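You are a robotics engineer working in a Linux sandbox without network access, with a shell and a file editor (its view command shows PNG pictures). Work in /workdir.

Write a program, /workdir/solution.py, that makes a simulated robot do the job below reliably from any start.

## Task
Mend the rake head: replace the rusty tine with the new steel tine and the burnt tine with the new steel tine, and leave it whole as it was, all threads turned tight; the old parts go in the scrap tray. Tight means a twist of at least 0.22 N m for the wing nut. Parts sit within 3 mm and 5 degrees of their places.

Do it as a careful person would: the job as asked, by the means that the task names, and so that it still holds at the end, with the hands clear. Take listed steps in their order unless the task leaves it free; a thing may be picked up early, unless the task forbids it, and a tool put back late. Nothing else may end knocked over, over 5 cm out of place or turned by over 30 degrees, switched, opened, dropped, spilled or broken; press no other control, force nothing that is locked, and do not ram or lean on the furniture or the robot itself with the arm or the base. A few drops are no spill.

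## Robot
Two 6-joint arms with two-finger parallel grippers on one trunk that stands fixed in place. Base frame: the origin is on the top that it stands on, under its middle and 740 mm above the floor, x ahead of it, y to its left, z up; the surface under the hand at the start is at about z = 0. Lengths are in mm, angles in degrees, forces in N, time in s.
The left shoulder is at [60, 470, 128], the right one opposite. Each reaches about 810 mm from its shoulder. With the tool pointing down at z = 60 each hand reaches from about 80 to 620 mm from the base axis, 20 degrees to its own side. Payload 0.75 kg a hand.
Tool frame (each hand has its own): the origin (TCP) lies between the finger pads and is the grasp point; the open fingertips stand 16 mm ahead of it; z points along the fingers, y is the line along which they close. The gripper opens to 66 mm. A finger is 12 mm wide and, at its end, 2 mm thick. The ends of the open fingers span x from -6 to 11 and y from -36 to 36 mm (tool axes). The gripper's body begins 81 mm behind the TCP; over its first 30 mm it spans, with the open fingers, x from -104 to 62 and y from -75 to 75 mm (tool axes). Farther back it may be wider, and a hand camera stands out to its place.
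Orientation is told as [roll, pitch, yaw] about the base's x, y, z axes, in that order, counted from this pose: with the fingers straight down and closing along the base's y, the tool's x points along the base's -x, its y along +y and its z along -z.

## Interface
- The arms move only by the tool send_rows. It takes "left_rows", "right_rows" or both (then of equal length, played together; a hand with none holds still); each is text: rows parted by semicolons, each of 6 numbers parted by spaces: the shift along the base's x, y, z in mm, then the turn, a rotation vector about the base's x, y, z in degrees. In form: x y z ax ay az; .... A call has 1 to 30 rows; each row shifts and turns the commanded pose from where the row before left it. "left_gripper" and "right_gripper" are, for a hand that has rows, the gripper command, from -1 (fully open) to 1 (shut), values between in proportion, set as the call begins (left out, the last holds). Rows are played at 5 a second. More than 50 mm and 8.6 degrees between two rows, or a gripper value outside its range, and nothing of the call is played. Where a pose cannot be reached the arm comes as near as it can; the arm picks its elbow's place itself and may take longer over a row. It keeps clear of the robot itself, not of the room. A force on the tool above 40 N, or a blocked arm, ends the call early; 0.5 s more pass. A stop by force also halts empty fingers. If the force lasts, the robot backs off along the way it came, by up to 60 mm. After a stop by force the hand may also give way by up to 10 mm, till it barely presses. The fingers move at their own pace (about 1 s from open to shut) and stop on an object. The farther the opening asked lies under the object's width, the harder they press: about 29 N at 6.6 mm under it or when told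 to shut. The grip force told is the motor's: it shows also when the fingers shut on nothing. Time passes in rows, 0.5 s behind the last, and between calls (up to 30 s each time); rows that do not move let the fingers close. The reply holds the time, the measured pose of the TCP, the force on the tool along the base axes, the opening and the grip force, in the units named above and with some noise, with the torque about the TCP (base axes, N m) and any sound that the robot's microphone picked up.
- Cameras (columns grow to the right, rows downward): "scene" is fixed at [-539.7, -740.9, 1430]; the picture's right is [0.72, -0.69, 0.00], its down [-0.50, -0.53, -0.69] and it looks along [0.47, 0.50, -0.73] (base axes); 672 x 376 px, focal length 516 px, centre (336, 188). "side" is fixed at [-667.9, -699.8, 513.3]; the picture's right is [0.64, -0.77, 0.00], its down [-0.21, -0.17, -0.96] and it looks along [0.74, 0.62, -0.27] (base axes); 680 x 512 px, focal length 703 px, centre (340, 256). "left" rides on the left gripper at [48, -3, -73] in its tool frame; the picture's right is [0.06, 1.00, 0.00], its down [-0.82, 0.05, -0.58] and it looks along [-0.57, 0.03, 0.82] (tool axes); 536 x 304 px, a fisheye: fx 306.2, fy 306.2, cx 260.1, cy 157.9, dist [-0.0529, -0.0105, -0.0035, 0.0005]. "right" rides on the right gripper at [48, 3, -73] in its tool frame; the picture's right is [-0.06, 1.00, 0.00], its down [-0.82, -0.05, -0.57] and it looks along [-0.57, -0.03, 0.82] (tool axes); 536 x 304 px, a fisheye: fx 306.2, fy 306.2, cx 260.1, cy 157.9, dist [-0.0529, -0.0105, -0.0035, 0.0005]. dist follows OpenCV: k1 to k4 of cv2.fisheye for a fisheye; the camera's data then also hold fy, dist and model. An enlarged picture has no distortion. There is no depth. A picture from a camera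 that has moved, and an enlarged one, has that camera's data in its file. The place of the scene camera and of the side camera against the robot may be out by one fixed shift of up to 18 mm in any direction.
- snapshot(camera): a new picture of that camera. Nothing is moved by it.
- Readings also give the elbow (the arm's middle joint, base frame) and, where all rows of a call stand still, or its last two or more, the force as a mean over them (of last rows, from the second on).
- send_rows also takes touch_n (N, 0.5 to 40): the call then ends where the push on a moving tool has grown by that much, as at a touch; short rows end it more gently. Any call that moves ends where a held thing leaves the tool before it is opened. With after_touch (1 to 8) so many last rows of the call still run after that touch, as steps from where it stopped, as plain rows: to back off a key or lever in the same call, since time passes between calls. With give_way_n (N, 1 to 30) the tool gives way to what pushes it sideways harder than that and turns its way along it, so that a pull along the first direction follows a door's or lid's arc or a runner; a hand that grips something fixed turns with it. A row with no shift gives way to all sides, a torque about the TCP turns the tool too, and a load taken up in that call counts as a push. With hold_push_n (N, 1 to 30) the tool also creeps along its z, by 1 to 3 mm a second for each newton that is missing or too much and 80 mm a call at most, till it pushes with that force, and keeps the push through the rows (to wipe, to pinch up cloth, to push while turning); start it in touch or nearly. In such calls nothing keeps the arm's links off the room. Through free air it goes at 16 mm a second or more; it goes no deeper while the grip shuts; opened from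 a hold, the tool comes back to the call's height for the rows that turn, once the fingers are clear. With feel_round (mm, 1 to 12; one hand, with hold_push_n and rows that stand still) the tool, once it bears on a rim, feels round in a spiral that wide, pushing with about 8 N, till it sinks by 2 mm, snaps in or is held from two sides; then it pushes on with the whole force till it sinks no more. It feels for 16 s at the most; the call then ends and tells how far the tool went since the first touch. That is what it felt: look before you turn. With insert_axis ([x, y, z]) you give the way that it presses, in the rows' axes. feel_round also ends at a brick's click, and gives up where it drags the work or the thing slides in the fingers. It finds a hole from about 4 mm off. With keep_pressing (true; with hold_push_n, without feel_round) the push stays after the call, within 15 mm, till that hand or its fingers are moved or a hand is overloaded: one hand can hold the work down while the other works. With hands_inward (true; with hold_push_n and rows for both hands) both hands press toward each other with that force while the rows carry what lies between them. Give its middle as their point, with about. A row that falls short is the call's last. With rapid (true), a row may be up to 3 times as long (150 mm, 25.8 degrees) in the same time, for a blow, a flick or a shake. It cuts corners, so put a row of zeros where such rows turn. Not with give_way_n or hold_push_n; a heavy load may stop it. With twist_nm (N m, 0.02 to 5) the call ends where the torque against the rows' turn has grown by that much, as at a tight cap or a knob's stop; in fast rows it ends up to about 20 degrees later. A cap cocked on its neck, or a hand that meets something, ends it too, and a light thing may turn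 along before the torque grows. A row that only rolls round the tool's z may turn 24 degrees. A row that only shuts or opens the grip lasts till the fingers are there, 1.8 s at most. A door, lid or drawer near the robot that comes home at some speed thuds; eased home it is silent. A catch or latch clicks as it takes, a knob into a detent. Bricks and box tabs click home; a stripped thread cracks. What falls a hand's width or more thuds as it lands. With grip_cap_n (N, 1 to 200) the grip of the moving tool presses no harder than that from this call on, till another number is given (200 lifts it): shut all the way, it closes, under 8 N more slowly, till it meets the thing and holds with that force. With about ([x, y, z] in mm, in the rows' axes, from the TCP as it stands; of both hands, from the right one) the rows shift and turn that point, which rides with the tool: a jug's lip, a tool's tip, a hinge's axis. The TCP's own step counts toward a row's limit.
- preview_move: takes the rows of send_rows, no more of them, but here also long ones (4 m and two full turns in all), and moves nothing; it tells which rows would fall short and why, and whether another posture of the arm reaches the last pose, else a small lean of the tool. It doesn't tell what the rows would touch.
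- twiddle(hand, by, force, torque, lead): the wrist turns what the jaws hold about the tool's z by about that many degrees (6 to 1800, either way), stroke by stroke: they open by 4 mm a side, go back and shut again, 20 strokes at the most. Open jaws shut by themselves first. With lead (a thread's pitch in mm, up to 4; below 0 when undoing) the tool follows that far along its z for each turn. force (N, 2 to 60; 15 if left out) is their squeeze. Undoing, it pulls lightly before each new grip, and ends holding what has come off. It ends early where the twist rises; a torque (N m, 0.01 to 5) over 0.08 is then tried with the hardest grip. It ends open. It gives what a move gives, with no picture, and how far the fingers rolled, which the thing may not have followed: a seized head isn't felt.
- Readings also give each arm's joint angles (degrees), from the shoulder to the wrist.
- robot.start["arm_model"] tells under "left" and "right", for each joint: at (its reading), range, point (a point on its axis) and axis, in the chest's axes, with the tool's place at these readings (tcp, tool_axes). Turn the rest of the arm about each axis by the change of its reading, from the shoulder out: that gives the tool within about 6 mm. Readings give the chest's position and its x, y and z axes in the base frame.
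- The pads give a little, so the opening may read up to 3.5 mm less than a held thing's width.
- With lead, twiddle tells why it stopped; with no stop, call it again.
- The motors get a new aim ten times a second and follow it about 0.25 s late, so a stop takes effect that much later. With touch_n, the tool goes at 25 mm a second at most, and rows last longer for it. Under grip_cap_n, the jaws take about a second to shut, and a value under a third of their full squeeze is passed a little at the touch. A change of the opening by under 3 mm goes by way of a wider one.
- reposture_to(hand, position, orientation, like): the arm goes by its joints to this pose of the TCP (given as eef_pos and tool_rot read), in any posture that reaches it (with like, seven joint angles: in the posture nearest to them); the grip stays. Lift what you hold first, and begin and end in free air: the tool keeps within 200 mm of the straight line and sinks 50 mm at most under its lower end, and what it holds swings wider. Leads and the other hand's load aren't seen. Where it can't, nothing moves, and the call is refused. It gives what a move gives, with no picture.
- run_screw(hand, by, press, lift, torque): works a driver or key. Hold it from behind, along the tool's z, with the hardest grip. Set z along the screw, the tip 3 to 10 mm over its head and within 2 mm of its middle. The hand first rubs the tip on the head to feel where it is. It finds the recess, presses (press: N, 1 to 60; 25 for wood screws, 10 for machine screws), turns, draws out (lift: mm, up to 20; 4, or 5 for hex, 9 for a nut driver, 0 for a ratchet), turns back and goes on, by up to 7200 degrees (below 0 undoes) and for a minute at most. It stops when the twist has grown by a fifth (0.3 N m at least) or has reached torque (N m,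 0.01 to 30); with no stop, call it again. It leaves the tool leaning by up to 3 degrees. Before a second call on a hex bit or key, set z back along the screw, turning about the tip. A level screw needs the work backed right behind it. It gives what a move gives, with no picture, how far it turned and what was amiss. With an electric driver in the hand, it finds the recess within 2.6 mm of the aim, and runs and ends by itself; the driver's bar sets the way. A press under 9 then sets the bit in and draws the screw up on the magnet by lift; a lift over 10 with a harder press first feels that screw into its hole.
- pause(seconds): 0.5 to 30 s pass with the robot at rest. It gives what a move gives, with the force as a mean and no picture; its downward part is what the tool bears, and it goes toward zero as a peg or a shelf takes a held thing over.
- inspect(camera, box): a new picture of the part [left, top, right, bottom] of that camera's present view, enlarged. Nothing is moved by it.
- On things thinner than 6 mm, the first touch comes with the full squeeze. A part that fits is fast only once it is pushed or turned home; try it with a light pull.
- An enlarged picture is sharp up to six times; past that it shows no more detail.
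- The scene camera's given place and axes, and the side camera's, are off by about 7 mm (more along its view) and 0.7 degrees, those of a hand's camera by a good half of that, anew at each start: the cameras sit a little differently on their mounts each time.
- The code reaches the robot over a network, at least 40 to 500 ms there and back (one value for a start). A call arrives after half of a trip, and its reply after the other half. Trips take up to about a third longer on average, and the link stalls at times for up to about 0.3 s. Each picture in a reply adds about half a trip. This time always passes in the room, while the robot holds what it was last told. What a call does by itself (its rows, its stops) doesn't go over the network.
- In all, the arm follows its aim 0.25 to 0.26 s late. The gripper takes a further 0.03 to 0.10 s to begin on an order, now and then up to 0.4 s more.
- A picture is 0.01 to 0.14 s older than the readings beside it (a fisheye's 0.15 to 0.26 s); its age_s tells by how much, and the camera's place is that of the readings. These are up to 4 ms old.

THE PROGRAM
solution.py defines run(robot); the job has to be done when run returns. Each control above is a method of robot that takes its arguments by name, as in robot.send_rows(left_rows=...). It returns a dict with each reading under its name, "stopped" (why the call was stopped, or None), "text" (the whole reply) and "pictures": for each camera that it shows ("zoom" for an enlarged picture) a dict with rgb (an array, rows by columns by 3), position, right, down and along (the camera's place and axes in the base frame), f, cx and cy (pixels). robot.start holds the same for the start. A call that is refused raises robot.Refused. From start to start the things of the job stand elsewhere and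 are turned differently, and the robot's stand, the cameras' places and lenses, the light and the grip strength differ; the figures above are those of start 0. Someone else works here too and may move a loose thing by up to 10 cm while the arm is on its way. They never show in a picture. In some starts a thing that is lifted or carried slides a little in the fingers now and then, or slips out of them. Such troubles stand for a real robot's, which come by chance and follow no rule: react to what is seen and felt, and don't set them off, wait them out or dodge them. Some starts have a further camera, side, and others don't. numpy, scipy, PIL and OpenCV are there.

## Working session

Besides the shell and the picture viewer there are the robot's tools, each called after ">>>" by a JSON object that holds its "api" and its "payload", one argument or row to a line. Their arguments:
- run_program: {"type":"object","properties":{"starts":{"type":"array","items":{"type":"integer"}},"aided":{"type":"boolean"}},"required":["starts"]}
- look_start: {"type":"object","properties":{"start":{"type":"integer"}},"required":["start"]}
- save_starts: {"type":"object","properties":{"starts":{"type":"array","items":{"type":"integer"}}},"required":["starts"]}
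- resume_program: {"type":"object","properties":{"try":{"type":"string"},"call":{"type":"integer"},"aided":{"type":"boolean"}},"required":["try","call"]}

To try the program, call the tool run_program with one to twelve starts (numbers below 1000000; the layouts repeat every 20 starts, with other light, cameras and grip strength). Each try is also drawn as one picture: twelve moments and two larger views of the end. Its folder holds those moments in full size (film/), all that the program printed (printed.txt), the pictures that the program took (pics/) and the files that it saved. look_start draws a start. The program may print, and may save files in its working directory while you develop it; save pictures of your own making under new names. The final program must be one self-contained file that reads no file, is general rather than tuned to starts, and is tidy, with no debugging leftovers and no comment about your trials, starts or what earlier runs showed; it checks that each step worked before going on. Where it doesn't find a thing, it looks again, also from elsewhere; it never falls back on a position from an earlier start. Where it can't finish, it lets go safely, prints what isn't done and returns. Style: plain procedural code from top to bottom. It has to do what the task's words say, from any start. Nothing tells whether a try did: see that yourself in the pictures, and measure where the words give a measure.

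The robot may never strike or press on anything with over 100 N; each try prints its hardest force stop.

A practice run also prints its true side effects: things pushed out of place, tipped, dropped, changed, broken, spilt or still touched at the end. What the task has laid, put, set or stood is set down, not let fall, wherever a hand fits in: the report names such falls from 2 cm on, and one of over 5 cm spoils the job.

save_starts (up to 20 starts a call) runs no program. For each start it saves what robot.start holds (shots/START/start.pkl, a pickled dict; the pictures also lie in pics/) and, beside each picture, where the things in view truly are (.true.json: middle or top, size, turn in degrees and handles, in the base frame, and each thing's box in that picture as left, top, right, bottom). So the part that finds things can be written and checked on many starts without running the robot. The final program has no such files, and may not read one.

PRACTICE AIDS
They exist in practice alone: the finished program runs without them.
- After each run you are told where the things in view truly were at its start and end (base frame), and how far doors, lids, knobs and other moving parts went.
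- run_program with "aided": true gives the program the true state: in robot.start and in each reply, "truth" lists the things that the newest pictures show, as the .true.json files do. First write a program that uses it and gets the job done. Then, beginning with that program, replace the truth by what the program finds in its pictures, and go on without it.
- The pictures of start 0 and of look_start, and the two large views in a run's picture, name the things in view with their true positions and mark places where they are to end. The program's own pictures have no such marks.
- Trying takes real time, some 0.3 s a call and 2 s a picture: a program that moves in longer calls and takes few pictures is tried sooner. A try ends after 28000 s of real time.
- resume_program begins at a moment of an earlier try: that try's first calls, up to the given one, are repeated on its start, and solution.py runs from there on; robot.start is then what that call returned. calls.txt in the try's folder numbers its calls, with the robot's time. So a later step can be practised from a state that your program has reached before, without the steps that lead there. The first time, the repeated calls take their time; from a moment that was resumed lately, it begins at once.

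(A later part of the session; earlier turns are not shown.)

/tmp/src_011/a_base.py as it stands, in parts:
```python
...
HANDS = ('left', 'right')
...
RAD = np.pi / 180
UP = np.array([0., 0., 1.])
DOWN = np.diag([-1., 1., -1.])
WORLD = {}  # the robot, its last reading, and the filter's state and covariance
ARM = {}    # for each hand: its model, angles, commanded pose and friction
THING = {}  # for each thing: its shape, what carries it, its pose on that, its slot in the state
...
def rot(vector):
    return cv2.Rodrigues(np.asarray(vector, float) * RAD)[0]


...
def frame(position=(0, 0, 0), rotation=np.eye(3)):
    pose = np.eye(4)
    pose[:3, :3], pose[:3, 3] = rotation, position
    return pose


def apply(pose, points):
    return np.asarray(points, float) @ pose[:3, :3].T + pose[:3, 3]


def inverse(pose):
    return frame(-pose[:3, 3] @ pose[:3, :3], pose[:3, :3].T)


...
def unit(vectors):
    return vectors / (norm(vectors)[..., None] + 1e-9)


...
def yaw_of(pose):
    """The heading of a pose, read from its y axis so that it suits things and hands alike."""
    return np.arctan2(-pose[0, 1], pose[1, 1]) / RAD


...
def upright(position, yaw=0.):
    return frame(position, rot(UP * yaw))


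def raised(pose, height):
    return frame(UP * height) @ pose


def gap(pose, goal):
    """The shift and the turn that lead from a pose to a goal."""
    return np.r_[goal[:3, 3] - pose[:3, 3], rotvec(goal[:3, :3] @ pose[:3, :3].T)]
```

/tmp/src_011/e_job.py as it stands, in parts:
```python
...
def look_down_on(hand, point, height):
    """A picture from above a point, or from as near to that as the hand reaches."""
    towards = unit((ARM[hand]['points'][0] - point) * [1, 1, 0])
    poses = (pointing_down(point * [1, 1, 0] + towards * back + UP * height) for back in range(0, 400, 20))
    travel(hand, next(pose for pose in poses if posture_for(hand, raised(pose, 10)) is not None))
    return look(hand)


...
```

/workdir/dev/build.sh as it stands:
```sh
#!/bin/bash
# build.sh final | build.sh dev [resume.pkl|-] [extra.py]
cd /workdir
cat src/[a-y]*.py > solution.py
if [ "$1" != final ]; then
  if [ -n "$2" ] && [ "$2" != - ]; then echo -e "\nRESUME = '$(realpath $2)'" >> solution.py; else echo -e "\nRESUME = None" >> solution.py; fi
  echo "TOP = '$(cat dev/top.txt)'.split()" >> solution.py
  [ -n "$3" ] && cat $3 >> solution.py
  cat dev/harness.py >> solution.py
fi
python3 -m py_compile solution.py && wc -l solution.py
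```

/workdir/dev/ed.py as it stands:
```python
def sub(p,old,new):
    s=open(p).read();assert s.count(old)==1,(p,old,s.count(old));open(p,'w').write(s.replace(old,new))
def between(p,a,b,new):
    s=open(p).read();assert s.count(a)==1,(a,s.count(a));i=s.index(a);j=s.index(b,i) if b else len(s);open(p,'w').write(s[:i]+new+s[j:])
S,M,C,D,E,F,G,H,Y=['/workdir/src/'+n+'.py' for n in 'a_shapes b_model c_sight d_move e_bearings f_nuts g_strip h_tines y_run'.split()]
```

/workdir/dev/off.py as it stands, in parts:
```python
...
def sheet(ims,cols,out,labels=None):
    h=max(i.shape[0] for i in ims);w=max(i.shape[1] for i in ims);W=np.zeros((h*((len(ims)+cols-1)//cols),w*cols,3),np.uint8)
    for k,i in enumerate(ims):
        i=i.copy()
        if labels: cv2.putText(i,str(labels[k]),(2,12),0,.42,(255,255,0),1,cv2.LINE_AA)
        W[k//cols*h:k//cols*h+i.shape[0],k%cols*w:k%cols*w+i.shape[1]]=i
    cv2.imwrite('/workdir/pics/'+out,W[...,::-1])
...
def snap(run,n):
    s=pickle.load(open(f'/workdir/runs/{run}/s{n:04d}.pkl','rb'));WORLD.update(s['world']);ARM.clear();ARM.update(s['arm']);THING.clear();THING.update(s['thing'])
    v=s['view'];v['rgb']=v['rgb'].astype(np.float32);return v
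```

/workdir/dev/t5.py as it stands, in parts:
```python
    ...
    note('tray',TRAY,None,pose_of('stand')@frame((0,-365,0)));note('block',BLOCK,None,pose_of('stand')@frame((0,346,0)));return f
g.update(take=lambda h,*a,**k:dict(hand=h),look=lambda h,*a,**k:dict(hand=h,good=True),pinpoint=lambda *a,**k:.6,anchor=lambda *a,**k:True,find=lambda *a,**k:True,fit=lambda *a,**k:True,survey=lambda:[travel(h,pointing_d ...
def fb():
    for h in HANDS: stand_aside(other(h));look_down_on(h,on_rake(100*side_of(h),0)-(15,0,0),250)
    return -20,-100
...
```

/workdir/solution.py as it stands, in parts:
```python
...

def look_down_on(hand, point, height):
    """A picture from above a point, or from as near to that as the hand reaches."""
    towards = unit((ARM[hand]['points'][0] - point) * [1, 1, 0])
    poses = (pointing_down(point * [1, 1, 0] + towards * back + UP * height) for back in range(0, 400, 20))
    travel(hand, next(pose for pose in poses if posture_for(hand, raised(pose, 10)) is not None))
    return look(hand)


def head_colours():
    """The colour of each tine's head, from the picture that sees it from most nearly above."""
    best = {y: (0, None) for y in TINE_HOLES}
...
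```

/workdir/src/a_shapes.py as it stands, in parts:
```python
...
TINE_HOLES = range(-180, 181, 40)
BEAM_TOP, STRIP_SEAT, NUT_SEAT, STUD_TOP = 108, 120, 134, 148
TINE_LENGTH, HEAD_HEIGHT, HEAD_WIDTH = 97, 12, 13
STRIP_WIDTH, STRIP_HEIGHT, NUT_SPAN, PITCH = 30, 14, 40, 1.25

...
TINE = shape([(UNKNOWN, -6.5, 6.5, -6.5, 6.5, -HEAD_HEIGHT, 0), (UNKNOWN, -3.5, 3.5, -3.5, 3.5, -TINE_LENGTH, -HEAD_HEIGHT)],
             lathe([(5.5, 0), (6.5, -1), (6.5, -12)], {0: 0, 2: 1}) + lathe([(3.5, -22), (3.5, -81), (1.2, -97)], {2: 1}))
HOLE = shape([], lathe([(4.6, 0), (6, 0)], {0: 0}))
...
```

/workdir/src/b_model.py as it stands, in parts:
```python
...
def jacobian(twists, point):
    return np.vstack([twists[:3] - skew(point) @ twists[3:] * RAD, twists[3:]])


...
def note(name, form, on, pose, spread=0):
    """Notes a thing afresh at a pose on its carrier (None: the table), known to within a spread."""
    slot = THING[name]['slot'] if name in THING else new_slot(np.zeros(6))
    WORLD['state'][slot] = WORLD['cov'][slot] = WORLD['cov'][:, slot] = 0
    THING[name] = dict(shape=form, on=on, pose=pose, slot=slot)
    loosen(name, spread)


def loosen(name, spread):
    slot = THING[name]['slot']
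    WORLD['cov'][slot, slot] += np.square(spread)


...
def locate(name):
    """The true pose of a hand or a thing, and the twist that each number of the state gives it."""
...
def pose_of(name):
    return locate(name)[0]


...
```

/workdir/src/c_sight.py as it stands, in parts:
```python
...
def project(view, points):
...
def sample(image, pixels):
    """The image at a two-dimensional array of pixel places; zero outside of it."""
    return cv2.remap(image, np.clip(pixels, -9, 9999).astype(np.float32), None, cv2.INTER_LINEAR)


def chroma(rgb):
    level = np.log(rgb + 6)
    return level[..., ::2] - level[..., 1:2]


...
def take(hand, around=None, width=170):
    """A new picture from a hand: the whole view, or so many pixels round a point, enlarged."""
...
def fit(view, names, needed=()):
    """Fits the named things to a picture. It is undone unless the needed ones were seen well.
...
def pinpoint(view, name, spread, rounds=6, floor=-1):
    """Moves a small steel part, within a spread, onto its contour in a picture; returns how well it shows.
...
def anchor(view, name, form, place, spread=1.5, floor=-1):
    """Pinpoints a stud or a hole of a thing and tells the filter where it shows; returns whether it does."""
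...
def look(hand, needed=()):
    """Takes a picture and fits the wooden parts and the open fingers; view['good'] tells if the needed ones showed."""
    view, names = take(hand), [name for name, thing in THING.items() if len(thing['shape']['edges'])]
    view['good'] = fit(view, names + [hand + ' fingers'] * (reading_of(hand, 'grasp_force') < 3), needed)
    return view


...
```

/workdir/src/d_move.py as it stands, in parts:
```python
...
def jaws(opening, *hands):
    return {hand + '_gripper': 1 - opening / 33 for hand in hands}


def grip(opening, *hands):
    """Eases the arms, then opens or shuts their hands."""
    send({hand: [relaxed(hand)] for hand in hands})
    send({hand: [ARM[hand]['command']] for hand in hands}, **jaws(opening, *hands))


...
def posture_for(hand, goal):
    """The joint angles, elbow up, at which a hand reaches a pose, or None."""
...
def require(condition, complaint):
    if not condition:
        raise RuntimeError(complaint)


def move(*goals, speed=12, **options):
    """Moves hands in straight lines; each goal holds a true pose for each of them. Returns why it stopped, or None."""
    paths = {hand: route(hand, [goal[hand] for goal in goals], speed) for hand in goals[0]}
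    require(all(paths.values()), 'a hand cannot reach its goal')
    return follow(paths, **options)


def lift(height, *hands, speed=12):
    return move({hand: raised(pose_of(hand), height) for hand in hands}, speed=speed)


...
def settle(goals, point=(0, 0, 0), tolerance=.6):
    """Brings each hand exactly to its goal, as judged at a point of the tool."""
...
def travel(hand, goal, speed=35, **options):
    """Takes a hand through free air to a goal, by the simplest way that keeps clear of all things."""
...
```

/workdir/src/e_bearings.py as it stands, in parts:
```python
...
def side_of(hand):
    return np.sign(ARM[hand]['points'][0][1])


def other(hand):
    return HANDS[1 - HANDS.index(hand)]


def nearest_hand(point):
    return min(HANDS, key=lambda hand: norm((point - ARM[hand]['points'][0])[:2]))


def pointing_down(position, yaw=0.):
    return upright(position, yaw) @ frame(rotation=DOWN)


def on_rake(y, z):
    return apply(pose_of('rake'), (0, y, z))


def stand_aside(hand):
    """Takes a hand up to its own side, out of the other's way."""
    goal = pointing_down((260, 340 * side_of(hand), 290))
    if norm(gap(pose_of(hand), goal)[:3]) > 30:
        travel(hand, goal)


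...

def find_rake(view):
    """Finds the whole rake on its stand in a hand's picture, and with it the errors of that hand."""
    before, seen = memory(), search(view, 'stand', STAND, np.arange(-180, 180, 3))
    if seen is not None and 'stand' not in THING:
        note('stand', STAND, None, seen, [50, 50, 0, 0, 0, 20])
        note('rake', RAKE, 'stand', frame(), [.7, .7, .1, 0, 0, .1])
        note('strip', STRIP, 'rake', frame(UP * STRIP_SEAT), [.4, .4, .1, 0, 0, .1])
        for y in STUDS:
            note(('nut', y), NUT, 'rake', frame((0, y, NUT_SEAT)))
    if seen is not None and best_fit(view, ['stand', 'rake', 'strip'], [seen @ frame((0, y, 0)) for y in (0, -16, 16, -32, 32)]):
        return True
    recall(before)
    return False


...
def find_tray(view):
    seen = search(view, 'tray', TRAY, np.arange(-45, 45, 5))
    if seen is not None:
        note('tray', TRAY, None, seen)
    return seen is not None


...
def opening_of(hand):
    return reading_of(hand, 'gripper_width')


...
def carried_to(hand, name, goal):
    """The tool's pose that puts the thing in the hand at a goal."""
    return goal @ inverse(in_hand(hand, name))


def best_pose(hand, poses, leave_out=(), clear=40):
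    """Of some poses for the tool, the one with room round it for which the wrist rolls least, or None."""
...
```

```bash
cd /workdir/dev; cat > ../src/h_tines.py <<'EOF'
# ---------------------------------------------------------------- the tines

TINE_OPEN = 28
TINE_RISE = TINE_LENGTH - HEAD_HEIGHT  # how far a seated tine rises before its tip is out
PINCH = np.array([2.8, 0, 11])         # the point of the tool at which a tine's head is held
BLOCK_HEADS = [(x, y, 127) for x in (-25, 25) for y in (-28, 28)]


def tine_yaw(hand):
    """The heading with the fingers on either side of the row of studs, and the camera toward the shoulder."""
    return yaw_of(pose_of('rake')) - 90 * side_of(hand)


def tine_grasp(hand, head, lean):
    """The tool's pose at a standing tine's head, with the wrist leaning to the camera's side."""
    return upright(head - UP * (5.5 - lean / 16), tine_yaw(hand)) @ frame(rotation=rot((0, -lean, 0)) @ DOWN) @ frame(-PINCH)


def lean_at(hand, y):
    """The least lean with which a hand reaches high enough to draw a tine through a hole of the rake."""
    top = on_rake(y, STRIP_SEAT + TINE_RISE + 16)
    return next((lean for lean in range(0, 46, 2) if posture_for(hand, tine_grasp(hand, top, lean)) is not None), 90)


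def head_colours():
    """The colour of each tine's head, from the picture that sees it from most nearly above."""
    best = {y: (0, None) for y in TINE_HOLES}
    disc = np.array([[(x, y, 0) for x in range(-3, 4)] for y in range(-3, 4)])
    for hand in HANDS:
        view = look_down_on(hand, on_rake(100 * side_of(hand), 0), 250)
        for y in TINE_HOLES:
            pixels = project(view, on_rake(y, STRIP_SEAT) + disc)
            steepness = unit(view['pose'][:3, 3] - on_rake(y, STRIP_SEAT))[2]
            if (pixels > 0).all() and (pixels < view['size'] - 1).all() and steepness > best[y][0]:
                best[y] = steepness, np.median(sample(view['rgb'], pixels), (0, 1))
    return {y: colour for y, (_, colour) in best.items() if colour is not None}


def find_bad_tines():
    """The holes of the rusty tine and of the burnt one."""
    colours = head_colours()
    burnt = min(colours, key=lambda y: colours[y].mean())
    rusty = max((y for y in colours if y != burnt), key=lambda y: chroma(colours[y]) @ (1, -1))
    return rusty, burnt


def holds_tine(hand):
    return abs(opening_of(hand) - (HEAD_WIDTH - 1.5)) < 2


def see_held_tine(view, name, swings=(0,), floor=-1):
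    """Finds how a tine hangs in the jaws, in which it swings easily; returns whether it shows."""
    hand, trials = view['hand'], []
    pivot = THING[name]['pose'] @ frame(-UP * 5)
    for swing in swings:
        note(name, TINE, hand, frame(pivot[:3, 3], rot((0, swing, 0)) @ pivot[:3, :3]) @ frame(UP * 5))
        spread = [1, .4, 1.5, .8, 1.5 if len(swings) == 1 else 3, 0]
        trials.append((pinpoint(view, name, spread, 7, floor), THING[name]['pose']))
    score, pose = max(trials, key=lambda trial: trial[0])
    note(name, TINE, hand, pose if score > .38 else pivot @ frame(UP * 5))
    return holds_tine(hand) and score > .38


def see_standing_tine(view, name, spread=1.5):
    return pinpoint(view, name, [spread, spread, 0, 0, 0, 0], floor=pose_of(name)[2, 3] - (
        52 if THING[name]['on'] == 'block' else HEAD_HEIGHT + 1)) > .36


def pinch_tine(hand, name, lean):
    """Grips the head of a standing tine."""
    grasp = lambda: tine_grasp(hand, pose_of(name)[:3, 3], lean)
    travel(hand, raised(grasp(), 45), **jaws(TINE_OPEN, hand))
    look(hand, needed=[THING[name]['on']])
    settle({hand: raised(grasp(), 18)}, PINCH, 1.2)
    require(see_standing_tine(look(hand), name) or THING[name]['on'] == 'rake', 'a new tine is not where it was')
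    move({hand: grasp()}, speed=6, free=True)
    settle({hand: grasp()}, PINCH, .8)
    grip(0, hand)
    require(holds_tine(hand), 'the jaws missed a tine')
    note(name, TINE, hand, inverse(grasp()) @ upright(pose_of(name)[:3, 3], tine_yaw(hand)))


def draw_tine(hand, rise):
    """Draws the tine in the hand straight up out of its hole."""
    start = pose_of(hand)
    lift(rise, hand, speed=7)
    require(holds_tine(hand) and pose_of(hand)[2, 3] > start[2, 3] + rise - 7, 'a tine does not come out')


def pull_from_rake(hand, name, y):
    require(lean_at(hand, y) < 90, 'a tine is out of reach')
    stand_aside(other(hand))
    note(name, TINE, 'rake', frame((0, y, STRIP_SEAT)))
    pinch_tine(hand, name, lean_at(hand, y))
    draw_tine(hand, TINE_RISE + 14)
    loosen('rake', [.5, .5, .05, 0, 0, .1])
    look(hand)
    move({hand: frame(pose_of('rake')[:3, 0] * -70) @ pose_of(hand)})


def arc_over_tray(hand, name, yaw, aside):
    """The upright tool's poses in which a tine with its tip on the tray's floor turns in the jaws till it lies."""
    held, length = THING[name]['pose'], TINE_LENGTH - 5
    first = np.arctan2(-held[0, 2], -held[2, 2])
    return [upright(pose_of('tray')[:3, 3], yaw)
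            @ frame((length * np.sin(slant) - 52, aside, TRAY_FLOOR + length * np.cos(slant)), DOWN)
            @ frame(-apply(held, -UP * 5)) for slant in np.linspace(first, 86 * RAD, 9)]


def lay_in_tray(hand, name, aside):
    """Stands the tine's tip on the tray's floor and lowers its head."""
    note('swung tine', TINE, hand, frame(THING[name]['pose'][:3, 3], DOWN))
    view = look_down_on(hand, pose_of('tray')[:3, 3], 270)
    require(find_tray(view), 'the scrap tray is not where it was')
    ends = [arc_over_tray(hand, name, yaw_of(pose_of('tray')) + k, aside)[-1] for k in range(0, 360, 90)]
    end = best_pose(hand, [raised(end, 110) for end in ends], ['tray'])
    require(end is not None, 'the scrap tray is out of reach')
    travel(hand, raised(arc_over_tray(hand, name, yaw_of(end), aside)[0], 55))
    del THING['swung tine']
    require(see_held_tine(look(hand), name, range(8, -48, -8)), 'an old tine has left the jaws')
    arc = arc_over_tray(hand, name, yaw_of(end), aside)
    move({hand: raised(arc[0], 12)}, free=True)
    move({hand: raised(arc[0], -5)}, speed=3)
    offset = np.clip(pose_of(hand)[2, 3] - arc[0][2, 3], -4, 6) - 2
    move(*[{hand: raised(pose, offset)} for pose in arc[1:]], speed=7)
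    look(hand)
    grip(TINE_OPEN, hand)
    del THING[name]
    lift(90, hand, speed=20)
    look(hand)


def take_from_block(hand, name, lean):
    """Draws one of the new tines out of the block."""
    loosen('block', [2, 2, 0, 0, 0, 1])
    view, trials = look_down_on(hand, pose_of('block')[:3, 3], 225), []
    for head in BLOCK_HEADS:
        note(name, TINE, 'block', frame(head))
        trials.append((pinpoint(view, name, [1.5, 1.5, 0, 0, 0, 0], floor=75), THING[name]['pose']))
    note(name, TINE, 'block', max(trials, key=lambda trial: trial[0])[1])
    pinch_tine(hand, name, lean)
    draw_tine(hand, 55)


def insert_tine(hand, name, y):
    """Threads the tine in the hand through a hole of the rake, seats it and lets go."""
    at = lambda x, rise: {hand: carried_to(hand, name, upright(apply(pose_of('rake'), (x, y, STRIP_SEAT + rise)), tine_yaw(hand)))}
    tip = lambda: apply(THING[name]['pose'], -UP * TINE_LENGTH)
    travel(hand, at(-55, TINE_RISE + 13)[hand])
    look(hand)
    for _ in range(4):
        move(at(-11, TINE_RISE + 12), free=True)
        look(hand)
        view = take(hand, apply(pose_of(name), -UP * 40), 200)
        require(see_held_tine(view, name), 'a new tine has left the jaws')
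        anchor(view, 'rake', HOLE, (0, y, BEAM_TOP))
        settle(at(0, TINE_RISE + 5), tip(), .6)
        look(hand)
        move(at(0, TINE_RISE - 16), speed=3)
        look(hand)
        if apply(pose_of(hand), tip())[2] < BEAM_TOP - 9:
            break
        move(at(0, TINE_RISE + 12), speed=6)
    else:
        require(False, 'a new tine does not go into its hole')
    move(at(0, -4), speed=7)
    look(hand)
    grip(TINE_OPEN, hand)
    note(name, TINE, 'rake', frame((0, y, STRIP_SEAT)))
    lift(45, hand)
    pinpoint(look(hand), name, [1, 1, 3, 0, 0, 0], floor=BEAM_TOP - 1)
    del THING[name]


def scrap_tine(y, aside):
    hand = nearest_hand(pose_of('tray')[:3, 3])
    pull_from_rake(hand, 'old tine', y)
    lay_in_tray(hand, 'old tine', aside)


def fit_new_tine(y, by_way_of):
    """Puts a new tine into a hole; where the block's hand is too far from that, the other hand passes it on."""
    hand = nearest_hand(pose_of('block')[:3, 3])
    if lean_at(hand, y) > 14:
        pull_from_rake(other(hand), 'new tine', by_way_of)
        insert_tine(other(hand), 'new tine', y)
        y = by_way_of
    take_from_block(hand, 'new tine', lean_at(hand, y))
    insert_tine(hand, 'new tine', y)


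EOF
python3 - <<'EOF'
from ed import *
sub(S,"STRIP_WIDTH, STRIP_HEIGHT,","TRAY_FLOOR = 4\nSTRIP_WIDTH, STRIP_HEIGHT,")
sub(E,'''def find_rake(view):''','''def look_down_on(hand, point, height):
    """A picture from above a point, or from as near to that as the hand reaches."""
    stand_aside(other(hand))
    towards = unit((ARM[hand]['points'][0] - point) * [1, 1, 0])
    poses = (pointing_down(point * [1, 1, 0] + towards * back + (-25, 0, height)) for back in range(0, 400, 20))
    travel(hand, next(pose for pose in poses if posture_for(hand, raised(pose, 10)) is not None))
    return look(hand)


def find_rake(view):''')
sub('/workdir/dev/t5.py',"stand_aside(other(h));look_down_on(h,on_rake(100*side_of(h),0)-(15,0,0),250)","look_down_on(h,on_rake(100*side_of(h),0),250)")
sub('/workdir/dev/t5.py',"find=lambda *a,**k:True","find_tray=lambda *a,**k:True")
EOF
(python3 t5.py 0 4 > /tmp/a.txt 2>&1 & python3 t5.py 4 7 > /tmp/b.txt 2>&1; wait); cat /tmp/a.txt /tmp/b.txt | grep -v '^ *[~^]*$' | cut -c1-150
```

```text
310 100
ok 302 2401 12 [[105.0, -145.0], [105.0, 155.0], [120.0, 245.0]]
310 0
ok 318 2489 11 [[120.0, -235.0], [105.0, 155.0], [120.0, 245.0]]
260 100
ok 301 2417 12 [[60.0, -160.0], [60.0, 170.0], [75.0, 245.0]]
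260 50
ok 302 2405 10 [[60.0, -160.0], [60.0, 170.0], [75.0, 245.0]]
310 150
ok 301 2434 13 [[105.0, -145.0], [105.0, 155.0], [120.0, 245.0]]
260 0
ok 318 2501 13 [[60.0, -160.0], [60.0, 170.0], [75.0, 245.0]]
260 150
ok 301 2451 12 [[60.0, -160.0], [60.0, 170.0], [75.0, 245.0]]
```

```bash
cd /workdir; dev/build.sh dev
```

```text
1720 solution.py
```

>>> {"api": "run_program", "payload": {
  "starts": [20,24,27,31],
  "aided": true
}}

```text
start 20: the program ran to its end; ended at 252 s after 106 calls; force stops 1, the hardest at 41 N; side effects: rake keeper is still touched; picture: runs/013_start20/film.png
truly, at the start (base frame, mm): steel tine middle [310.0, 280.0, 72.0], turned -90.0 degrees; steel tine middle [310.0, 240.0, 72.0], turned -90.0 degrees; steel tine middle [310.0, 200.0, 72.0], turned -90.0 degrees; steel tine middle [310.0, 160.0, 72.0], turned -90.0 degrees; steel tine middle [310.0, 120.0, 72.0], turned -90.0 degrees; steel tine middle [286.0, 474.0, 79.0], turned -90.0 degrees; steel tine middle [310.0, 40.0, 72.0], turned -90.0 degrees; steel tine middle [286.0, 418.0, 79.0], turned -90.0 degrees; steel tine middle [310.0, -40.0, 72.0], turned -90.0 degrees; keeper strip middle [310.0, 100.0, 127.0], turned -90.0 degrees; wing nut middle [310.0, 260.0, 144.0], turned -90.0 degrees; wing nut middle [310.0, 100.0, 144.0], turned -90.0 degrees; wing nut middle [310.0, -60.0, 144.0], turned -90.0 degrees; rusty tine middle [310.0, 80.0, 72.0], turned -90.0 degrees; burnt tine middle [310.0, 0.0, 72.0], turned -90.0 degrees; scrap tray top [310.0, -265.0, 4.0], turned -90.0 degrees
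truly, at the end (base frame, mm): steel tine middle [310.0, 280.0, 72.0], turned -90.0 degrees; steel tine middle [311.0, 240.0, 72.0], turned -90.0 degrees; steel tine middle [311.0, 200.0, 72.0], turned -90.0 degrees; steel tine middle [310.0, 160.0, 72.0], turned -90.0 degrees; steel tine middle [310.0, 120.0, 72.0], turned -90.0 degrees; steel tine middle [286.0, 474.0, 79.0], turned -90.0 degrees; steel tine middle [310.0, 40.0, 72.0], turned -90.0 degrees; steel tine middle [286.0, 418.0, 79.0], turned -90.0 degrees; steel tine middle [309.0, -40.0, 72.0], turned -91.0 degrees; keeper strip middle [310.0, 100.0, 127.0], turned -90.0 degrees; wing nut middle [311.0, 260.0, 144.0], turned -90.0 degrees; wing nut middle [310.0, 100.0, 147.0], turned -168.0 degrees; wing nut middle [108.0, -140.0, 11.0], turned 148.0 degrees; rusty tine middle [310.0, 80.0, 72.0], turned -90.0 degrees; burnt tine middle [310.0, 0.0, 72.0], turned -91.0 degrees; scrap tray top [310.0, -265.0, 4.0], turned -90.0 degrees
Refused: row 1 steps farther than a row can; nothing moved

start 24: the program ran to its end; ended at 160 s after 76 calls; force stops 0; side effects: rake keeper is still touched; picture: runs/013_start24/film.png
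truly, at the start (base frame, mm): steel tine middle [310.0, 180.0, 72.0], turned -90.0 degrees; steel tine middle [310.0, 140.0, 72.0], turned -90.0 degrees; steel tine middle [310.0, 100.0, 72.0], turned -90.0 degrees; steel tine middle [310.0, 60.0, 72.0], turned -90.0 degrees; steel tine middle [310.0, 20.0, 72.0], turned -90.0 degrees; steel tine middle [286.0, 374.0, 79.0], turned -90.0 degrees; steel tine middle [310.0, -60.0, 72.0], turned -90.0 degrees; steel tine middle [286.0, 318.0, 79.0], turned -90.0 degrees; steel tine middle [310.0, -140.0, 72.0], turned -90.0 degrees; steel tine middle [310.0, -180.0, 72.0], turned -90.0 degrees; keeper strip middle [310.0, 0.0, 127.0], turned -90.0 degrees; wing nut middle [310.0, 160.0, 144.0], turned -90.0 degrees; wing nut middle [310.0, 0.0, 144.0], turned -90.0 degrees; wing nut middle [310.0, -160.0, 144.0], turned -90.0 degrees; rusty tine middle [310.0, -20.0, 72.0], turned -90.0 degrees; burnt tine middle [310.0, -100.0, 72.0], turned -90.0 degrees
truly, at the end (base frame, mm): steel tine middle [310.0, 180.0, 72.0], turned -90.0 degrees; steel tine middle [310.0, 140.0, 72.0], turned -90.0 degrees; steel tine middle [310.0, 100.0, 72.0], turned -90.0 degrees; steel tine middle [310.0, 60.0, 72.0], turned -90.0 degrees; steel tine middle [310.0, 20.0, 72.0], turned -90.0 degrees; steel tine middle [286.0, 374.0, 79.0], turned -90.0 degrees; steel tine middle [310.0, -60.0, 72.0], turned -90.0 degrees; steel tine middle [286.0, 318.0, 79.0], turned -90.0 degrees; steel tine middle [309.0, -140.0, 72.0], turned -90.0 degrees; steel tine middle [309.0, -180.0, 72.0], turned -90.0 degrees; keeper strip middle [310.0, 0.0, 127.0], turned -90.0 degrees; wing nut middle [310.0, 160.0, 144.0], turned -90.0 degrees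; wing nut middle [310.0, 0.0, 144.0], turned -90.0 degrees; wing nut middle [134.0, -253.0, 11.0], turned 151.0 degrees; rusty tine middle [310.0, -20.0, 72.0], turned -90.0 degrees; burnt tine middle [310.0, -100.0, 72.0], turned -90.0 degrees
RuntimeError: the wing nut does not show between the jaws

start 27: the program ran to its end; ended at 452 s after 221 calls; force stops 0; side effects: none; picture: runs/013_start27/film.png
truly, at the start (base frame, mm): steel tine middle [310.0, 330.0, 72.0], turned -90.0 degrees; steel tine middle [310.0, 210.0, 72.0], turned -90.0 degrees; steel tine middle [310.0, 170.0, 72.0], turned -90.0 degrees; steel tine middle [286.0, 524.0, 79.0], turned -90.0 degrees; steel tine middle [310.0, 90.0, 72.0], turned -90.0 degrees; steel tine middle [286.0, 468.0, 79.0], turned -90.0 degrees; keeper strip middle [310.0, 150.0, 127.0], turned -90.0 degrees; wing nut middle [310.0, 310.0, 144.0], turned -90.0 degrees; wing nut middle [310.0, 150.0, 144.0], turned -90.0 degrees; wing nut middle [310.0, -10.0, 144.0], turned -90.0 degrees; rusty tine middle [310.0, 130.0, 72.0], turned -90.0 degrees; burnt tine middle [310.0, 50.0, 72.0], turned -90.0 degrees; scrap tray top [310.0, -215.0, 4.0], turned -90.0 degrees; rake beam middle [375.0, 150.0, 114.0], turned -90.0 degrees; scrap tray middle [310.0, -215.0, 15.0], turned -90.0 degrees
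truly, at the end (base frame, mm): steel tine middle [311.0, 331.0, 72.0], turned -90.0 degrees; steel tine middle [310.0, 210.0, 72.0], turned -90.0 degrees; steel tine middle [310.0, 170.0, 72.0], turned -90.0 degrees; steel tine middle [286.0, 524.0, 79.0], turned -90.0 degrees; steel tine middle [310.0, 90.0, 72.0], turned -90.0 degrees; steel tine middle [286.0, 468.0, 79.0], turned -90.0 degrees; keeper strip middle [311.0, 150.0, 127.0], turned -90.0 degrees; wing nut middle [121.0, 236.0, 11.0], turned -150.0 degrees; wing nut middle [97.0, 149.0, 11.0], turned -1.0 degrees; wing nut middle [110.0, -146.0, 11.0], turned 152.0 degrees; rusty tine middle [310.0, 130.0, 72.0], turned -90.0 degrees; burnt tine middle [309.0, 50.0, 72.0], turned -90.0 degrees; scrap tray top [310.0, -215.0, 4.0], turned -90.0 degrees; rake beam middle [375.0, 150.0, 114.0], turned -90.0 degrees; scrap tray middle [310.0, -215.0, 15.0], turned -90.0 degrees; leaflet middle [614.0, 493.0, 133.0], turned -86.0 degrees
RuntimeError: the keeper strip is not between the jaws

start 31: the program ran to its end; ended at 849 s after 355 calls; force stops 1, the hardest at 41 N; side effects: none; picture: runs/013_start31/film.png
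truly, at the start (base frame, mm): steel tine middle [260.0, 180.0, 72.0], turned -90.0 degrees; steel tine middle [260.0, 140.0, 72.0], turned -90.0 degrees; steel tine middle [260.0, 100.0, 72.0], turned -90.0 degrees; steel tine middle [260.0, 60.0, 72.0], turned -90.0 degrees; steel tine middle [260.0, 20.0, 72.0], turned -90.0 degrees; steel tine middle [236.0, 374.0, 79.0], turned -90.0 degrees; steel tine middle [260.0, -60.0, 72.0], turned -90.0 degrees; steel tine middle [236.0, 318.0, 79.0], turned -90.0 degrees; steel tine middle [260.0, -140.0, 72.0], turned -90.0 degrees; keeper strip middle [260.0, 0.0, 127.0], turned -90.0 degrees; wing nut middle [260.0, 160.0, 144.0], turned -90.0 degrees; wing nut middle [260.0, 0.0, 144.0], turned -90.0 degrees; wing nut middle [260.0, -160.0, 144.0], turned -90.0 degrees; rusty tine middle [260.0, -20.0, 72.0], turned -90.0 degrees; burnt tine middle [260.0, -100.0, 72.0], turned -90.0 degrees; scrap tray top [260.0, -365.0, 4.0], turned -90.0 degrees
truly, at the end (base frame, mm): steel tine middle [259.0, 181.0, 72.0], turned -90.0 degrees; steel tine middle [259.0, 141.0, 72.0], turned -90.0 degrees; steel tine middle [259.0, 101.0, 72.0], turned -90.0 degrees; steel tine middle [259.0, 61.0, 72.0], turned -90.0 degrees; steel tine middle [259.0, 21.0, 72.0], turned -90.0 degrees; steel tine middle [260.0, -99.0, 72.0], turned -91.0 degrees; steel tine middle [259.0, -59.0, 72.0], turned -90.0 degrees; steel tine middle [236.0, 316.0, 78.0], turned -90.0 degrees; steel tine middle [259.0, -139.0, 72.0], turned -90.0 degrees; steel tine middle [259.0, -179.0, 72.0], turned -90.0 degrees; keeper strip middle [135.0, -7.0, 7.0], turned -90.0 degrees; wing nut middle [72.0, 240.0, 11.0], turned -179.0 degrees;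 wing nut middle [59.0, 166.0, 11.0], turned -179.0 degrees; wing nut middle [61.0, -162.0, 11.0], turned -178.0 degrees; rusty tine middle [256.0, -385.0, 9.0], turned 98.0 degrees; burnt tine middle [258.0, -338.0, 9.0], turned 98.0 degrees
RuntimeError: a new tine is not where it was
```

```bash
cd /workdir; grep -h -E "^ *[0-9]+ (====|END)" runs/013_start31/trace.txt | tr '\n' ';'; echo; sed -n '/step 3 /,/Traceback/p' runs/013_start20/trace.txt | cut -c1-175; echo; sed -n '/step 3 /,/Traceback/p' runs/013_start24/trace.txt | cut -c1-175
```

```text
   0 ==== step 1 survey real 0;   4 ==== step 2 take_nut_off -160 real 23;  64 ==== step 3 take_nut_off 0 real 274; 132 ==== step 4 take_nut_off 160 real 614; 198 ==== step 5 take_strip_off real 973; 225 ==== step 6 find_bad_tines real 1082; 231 ==== step 7 scrap_tine -20 -22 real 1110; 253 ==== step 8 fit_new_tine -20 None real 1251; 283 ==== step 9 scrap_tine -100 22 real 1387; 315 ==== step 10 fit_new_tine -100 -20 real 1567; 355 END real 1735;
  68 ==== step 3 take_nut_off 0 real 292
  68  travel right <260.0 -340.0 290.0 y-0.0 t0.0>
  69   = off [-0.36  0.8   0.95 -0.16  0.32 -0.12] F[-4.6 -1.4 -5.5] Tz-0.10 w54.2
  69  travel left <304.9 106.5 196.9 y-179.2 t0.0> left_gripper=-0.64
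  70   = off [-0.71  2.36 -5.61  1.12  0.5  -0.11] F[-5.3  7.  -2.3] Tz0.09 w54.0
  71  fit view71 True [ 5.89 11.15  7.48 -1.07  1.92 -0.1 ] stand 0.51 rake 0.19 strip 0.44 left fingers 1.00 block 0.38
  71  pin view71 [nut,0] 0.47 on rake [  1.1   -0.25 135.32] [ 0.   -0.    8.67]
  71  settle l<301.1 112.9 181.1 y-171.1 t0.0> tolerance=1.50
  74   = off [-0.36 -0.52  0.41 -0.72 -0.32 -0.16] F[ 5.3 -7.3  0.7] Tz0.13 w54.0
  74  move l<301.1 112.9 153.1 y-171.1 t0.0> speed=7 free=True
  75   = off [-1.38  0.44  7.64 -0.76 -0.46 -0.09] F[ 1.9 -3.4 15.7] Tz0.03 w54.2
  76  fit view76 True [-5.76 -2.8  -0.35  0.27 -0.22 -0.39] stand 0.63 rake 0.00 strip 0.56 left fingers 0.62
  76  pin view76 [nut,0] 0.45 on rake [  3.93  -1.02 137.74] [0. 0. 1.]
  76  settle l<302.9 112.4 155.5 y-178.4 t0.0> tolerance=0.70
  82    STOP stopped in row 4 (left hand): the force on the tool passed its limit at 41 N (the readings are from after the 
  82   = off [-6.73 -4.6   5.17 -0.98  0.23 -0.33] F[ 2.  -3.4  5.5] Tz-0.01 w54.2
  83  roll 215.05 <311.7 116.4 160.4 y37.3 t1.4> F[ 6.9 -4.8  9.1] Tz-0.11 w36.1
  84  roll -180 <311.5 106.4 160.3 y-140.1 t1.5> F[ -0.5 -11.3  15.4] Tz0.28 w53.7
  85  fit view85 True [ 2.24 -4.52 -8.32  0.74 -0.3  -0.6 ] stand 1.00 rake 0.17 strip 0.83 left fingers 0.78
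  85  pin view85 [nut,0] 0.60 on rake [  2.02  -1.57 136.54] [  -0.      0.   -169.86]
  85  settle l<307.2 108.6 154.4 y-169.7 t0.0> tolerance=0.70
  91   = off [-1.96 -3.5  -1.89 -0.31  0.37 -0.58] F[ 3.1 -1.  -0.5] Tz0.04 w54.2
  92  roll 207.27 <313.2 111.1 153.4 y37.0 t2.4> F[0.5 2.  7.6] Tz-0.17 w36.1
  93  roll -180 <313.4 95.3 153.5 y-141.6 t1.3> F[ 0.1 -8.8  8.1] Tz0.23 w54.2
  94  roll 179.10 <313.6 108.3 153.8 y36.0 t3.7> F[-12.9  22.   10.1] Tz-0.23 w15.0
  95  roll -180 <309.9 81.8 154.7 y-143.0 t2.3> F[-3.5 -8.9  7.5] Tz0.32 w54.2
  96  fit view96 True [-0.84 -0.77 -1.28  0.06  0.11  0.01] stand 0.87 rake 0.37 strip 0.63 left fingers 0.86
  96  pin view96 [nut,0] 0.35 on rake [  2.2   -1.66 138.48] [ 0.    0.   51.83]
  96  pin view96 [nut,0] 0.35 on rake [  2.19  -1.69 138.41] [ 0.    0.   73.35]
  96  pin view96 [nut,0] 0.45 on rake [  2.75  -1.64 139.31] [ -0.     0.   102.74]
  96  settle l<308.8 108.3 157.1 y-77.0 t0.0> tolerance=0.70
 102   = off [ 2.79  1.81 -3.58  0.92  0.01  0.38] F[ 0.1 -0.8 -3.2] Tz-0.07 w54.0
 103  roll 114.10 <307.6 105.7 153.6 y35.8 t2.1> F[-1.4  0.5 -0.2] Tz-0.11 w14.7
 104  roll -180 <306.2 101.0 148.7 y-138.7 t1.5> F[-2.7 -6.7  0.5] Tz2.13 w58.2
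 105  fit view105 True [ 0.   -0.05 -1.9   0.28  0.04 -0.15] stand 1.00 rake 0.11 strip 0.85
 105  pin view105 [nut,0] 0.59 on rake [  1.87  -2.15 138.  ] [ -0.    -0.   102.86]
 105  settle l<308.7 107.5 155.8 y-77.0 t0.0> tolerance=0.70
 105 Traceback (most recent call last):

  69 ==== step 3 take_nut_off 0 real 263
  69  travel right <260.0 -340.0 290.0 y-0.0 t0.0>
  70   = off [-0.71  0.51  0.31 -0.37 -0.07  0.5 ] F[-3.8 -1.4 -4.5] Tz0.10 w54.1
  70  travel left <309.3 3.9 196.7 y-179.7 t0.0> left_gripper=-0.64
  71   = off [ 0.2   0.81 -8.42  0.95  0.35  0.37] F[-7.3 14.  -5. ] Tz0.07 w54.1
  72  fit view72 True [-7.22  5.26  4.97  0.32  1.35  0.93] stand 0.65 rake 0.02 strip 0.79 block 0.50 left fingers 1.00
  72  pin view72 [nut,0] 0.48 on rake [  1.02  -1.36 134.91] [-0.   -0.   -8.45]
  72  settle l<301.0 12.1 180.7 y173.1 t0.0> tolerance=1.50
  74   = off [-1.15  0.51 -2.32  0.26  0.33 -0.31] F[ 2.6 -6.3 -1.2] Tz0.01 w54.1
  74  move l<301.0 12.1 152.7 y173.1 t0.0> speed=7 free=True
  75   = off [-1.1   0.19  8.74 -0.64 -0.32  0.04] F[  5.7 -11.8   6.6] Tz-0.04 w54.1
  76  fit view76 True [ 2.27  2.   -0.39  0.48 -0.06 -0.75] stand 0.63 rake 0.03 strip 0.69 left fingers 0.75
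  76  pin view76 [nut,0] 0.40 on rake [  0.72   2.8  133.81] [0.   0.   4.26]
  76  pin view76 [nut,0] 0.40 on rake [  0.72   2.88 133.83] [0.   0.   4.48]
  76  pin view76 [nut,0] 0.29 on rake [  0.33   4.61 134.4 ] [ 0.   -0.   88.16]
  76  pin view76 [nut,0] 0.28 on rake [  0.6    2.9  135.09] [ -0.     0.   108.71]
  76  pin view76 [nut,0] 0.27 on rake [  0.07   2.28 135.43] [ -0.     0.   123.15]
  76  pin view76 [nut,0] 0.36 on rake [  0.78   4.77 134.65] [ -0.    0.  166.7]
  76 Traceback (most recent call last):
```

```bash
cd /workdir/dev; cat >> off.py <<'EOF'
def show(items,cols=2,sc=.85,out='a.png'):
    ims=[cv2.imread('/workdir/runs/%s/v%04d.jpg'%(r,n))[...,::-1] for r,n in items]
    sheet([cv2.resize(i,None,fx=sc,fy=sc,interpolation=cv2.INTER_AREA) for i in ims],cols,out,['%s %d'%i for i in items])
EOF
python3 -c "
from off import *
show([('013_start20',71),('013_start20',76),('013_start24',72),('013_start24',76)])"
```

```text
(no output)
```

View /workdir/pics/a.png

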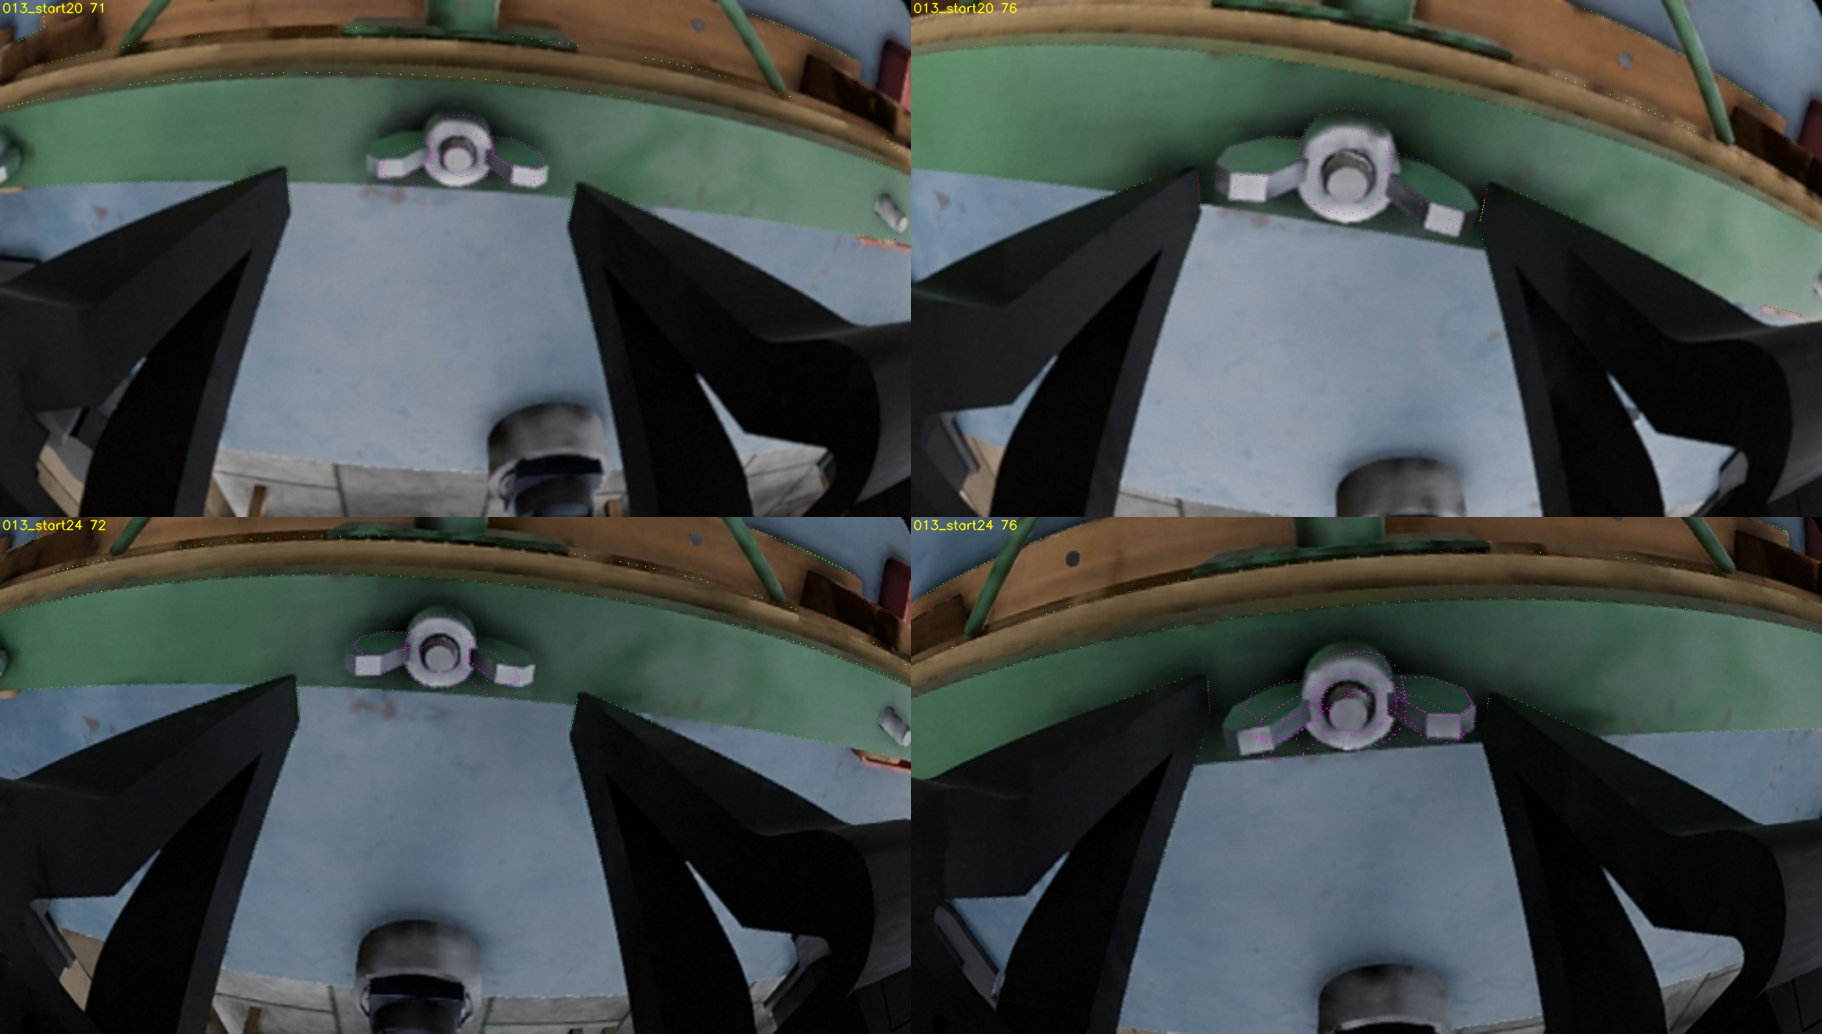

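```bash
cd /workdir/dev; cat > t10.py <<'EOF'
from off import *
import off
ims=[]
for R,n in (('013_start20',71),('013_start24',72)):
    v=snap(R,n);h=v['hand'];names=[n for n,t in THING.items() if len(t['shape']['edges'])]+[h+' fingers']
    P0=pose_of(h);E=locate(h)[1]-locate('rake')[1];J=jacobian(E,P0[:3,3]);print('sd',np.sqrt(np.diag(J@WORLD['cov']@J.T)))
    fit(v,names);print(gap(P0,pose_of(h)),v['share'])
    im=cv2.resize((v['rgb']*1.3).clip(0,255).astype(np.uint8),None,fx=3.6,fy=3.6,interpolation=cv2.INTER_CUBIC)
    for nm,(local,normal,seen,found,reach) in v['matches'].items():
        px=project(v,apply(pose_of(nm),local));col={'rake':(255,0,0),'strip':(255,255,0),'stand':(0,255,255)}.get(nm,(255,255,255))
        for p,s,f in zip(px,seen,found):
            q=((p+.5)*3.6).astype(int);cv2.circle(im,tuple(q.tolist()),2,col,-1)
            if f: cv2.line(im,tuple(q.tolist()),tuple(((s+.5)*3.6).astype(int).tolist()),col,1)
    ims.append(im[:470])
sheet(ims,1,'a.png')
EOF
python3 t10.py
```

```text
sd [2.84 2.37 3.22 0.49 0.49 0.43]
[ 5.89 11.15  7.48 -1.07  1.92 -0.1 ] {'stand': np.float64(0.5074626865671642), 'rake': np.float64(0.1875), 'strip': np.float64(0.4350282485875706), 'left fingers': np.float64(1.0), 'block': np.float64(0.375)}
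sd [5.   3.38 5.7  0.6  0.53 0.46]
[-7.22  5.26  4.97  0.32  1.35  0.93] {'stand': np.float64(0.6493506493506493), 'rake': np.float64(0.019230769230769232), 'strip': np.float64(0.7916666666666666), 'block': np.float64(0.5), 'left fingers': np.float64(1.0)}
```

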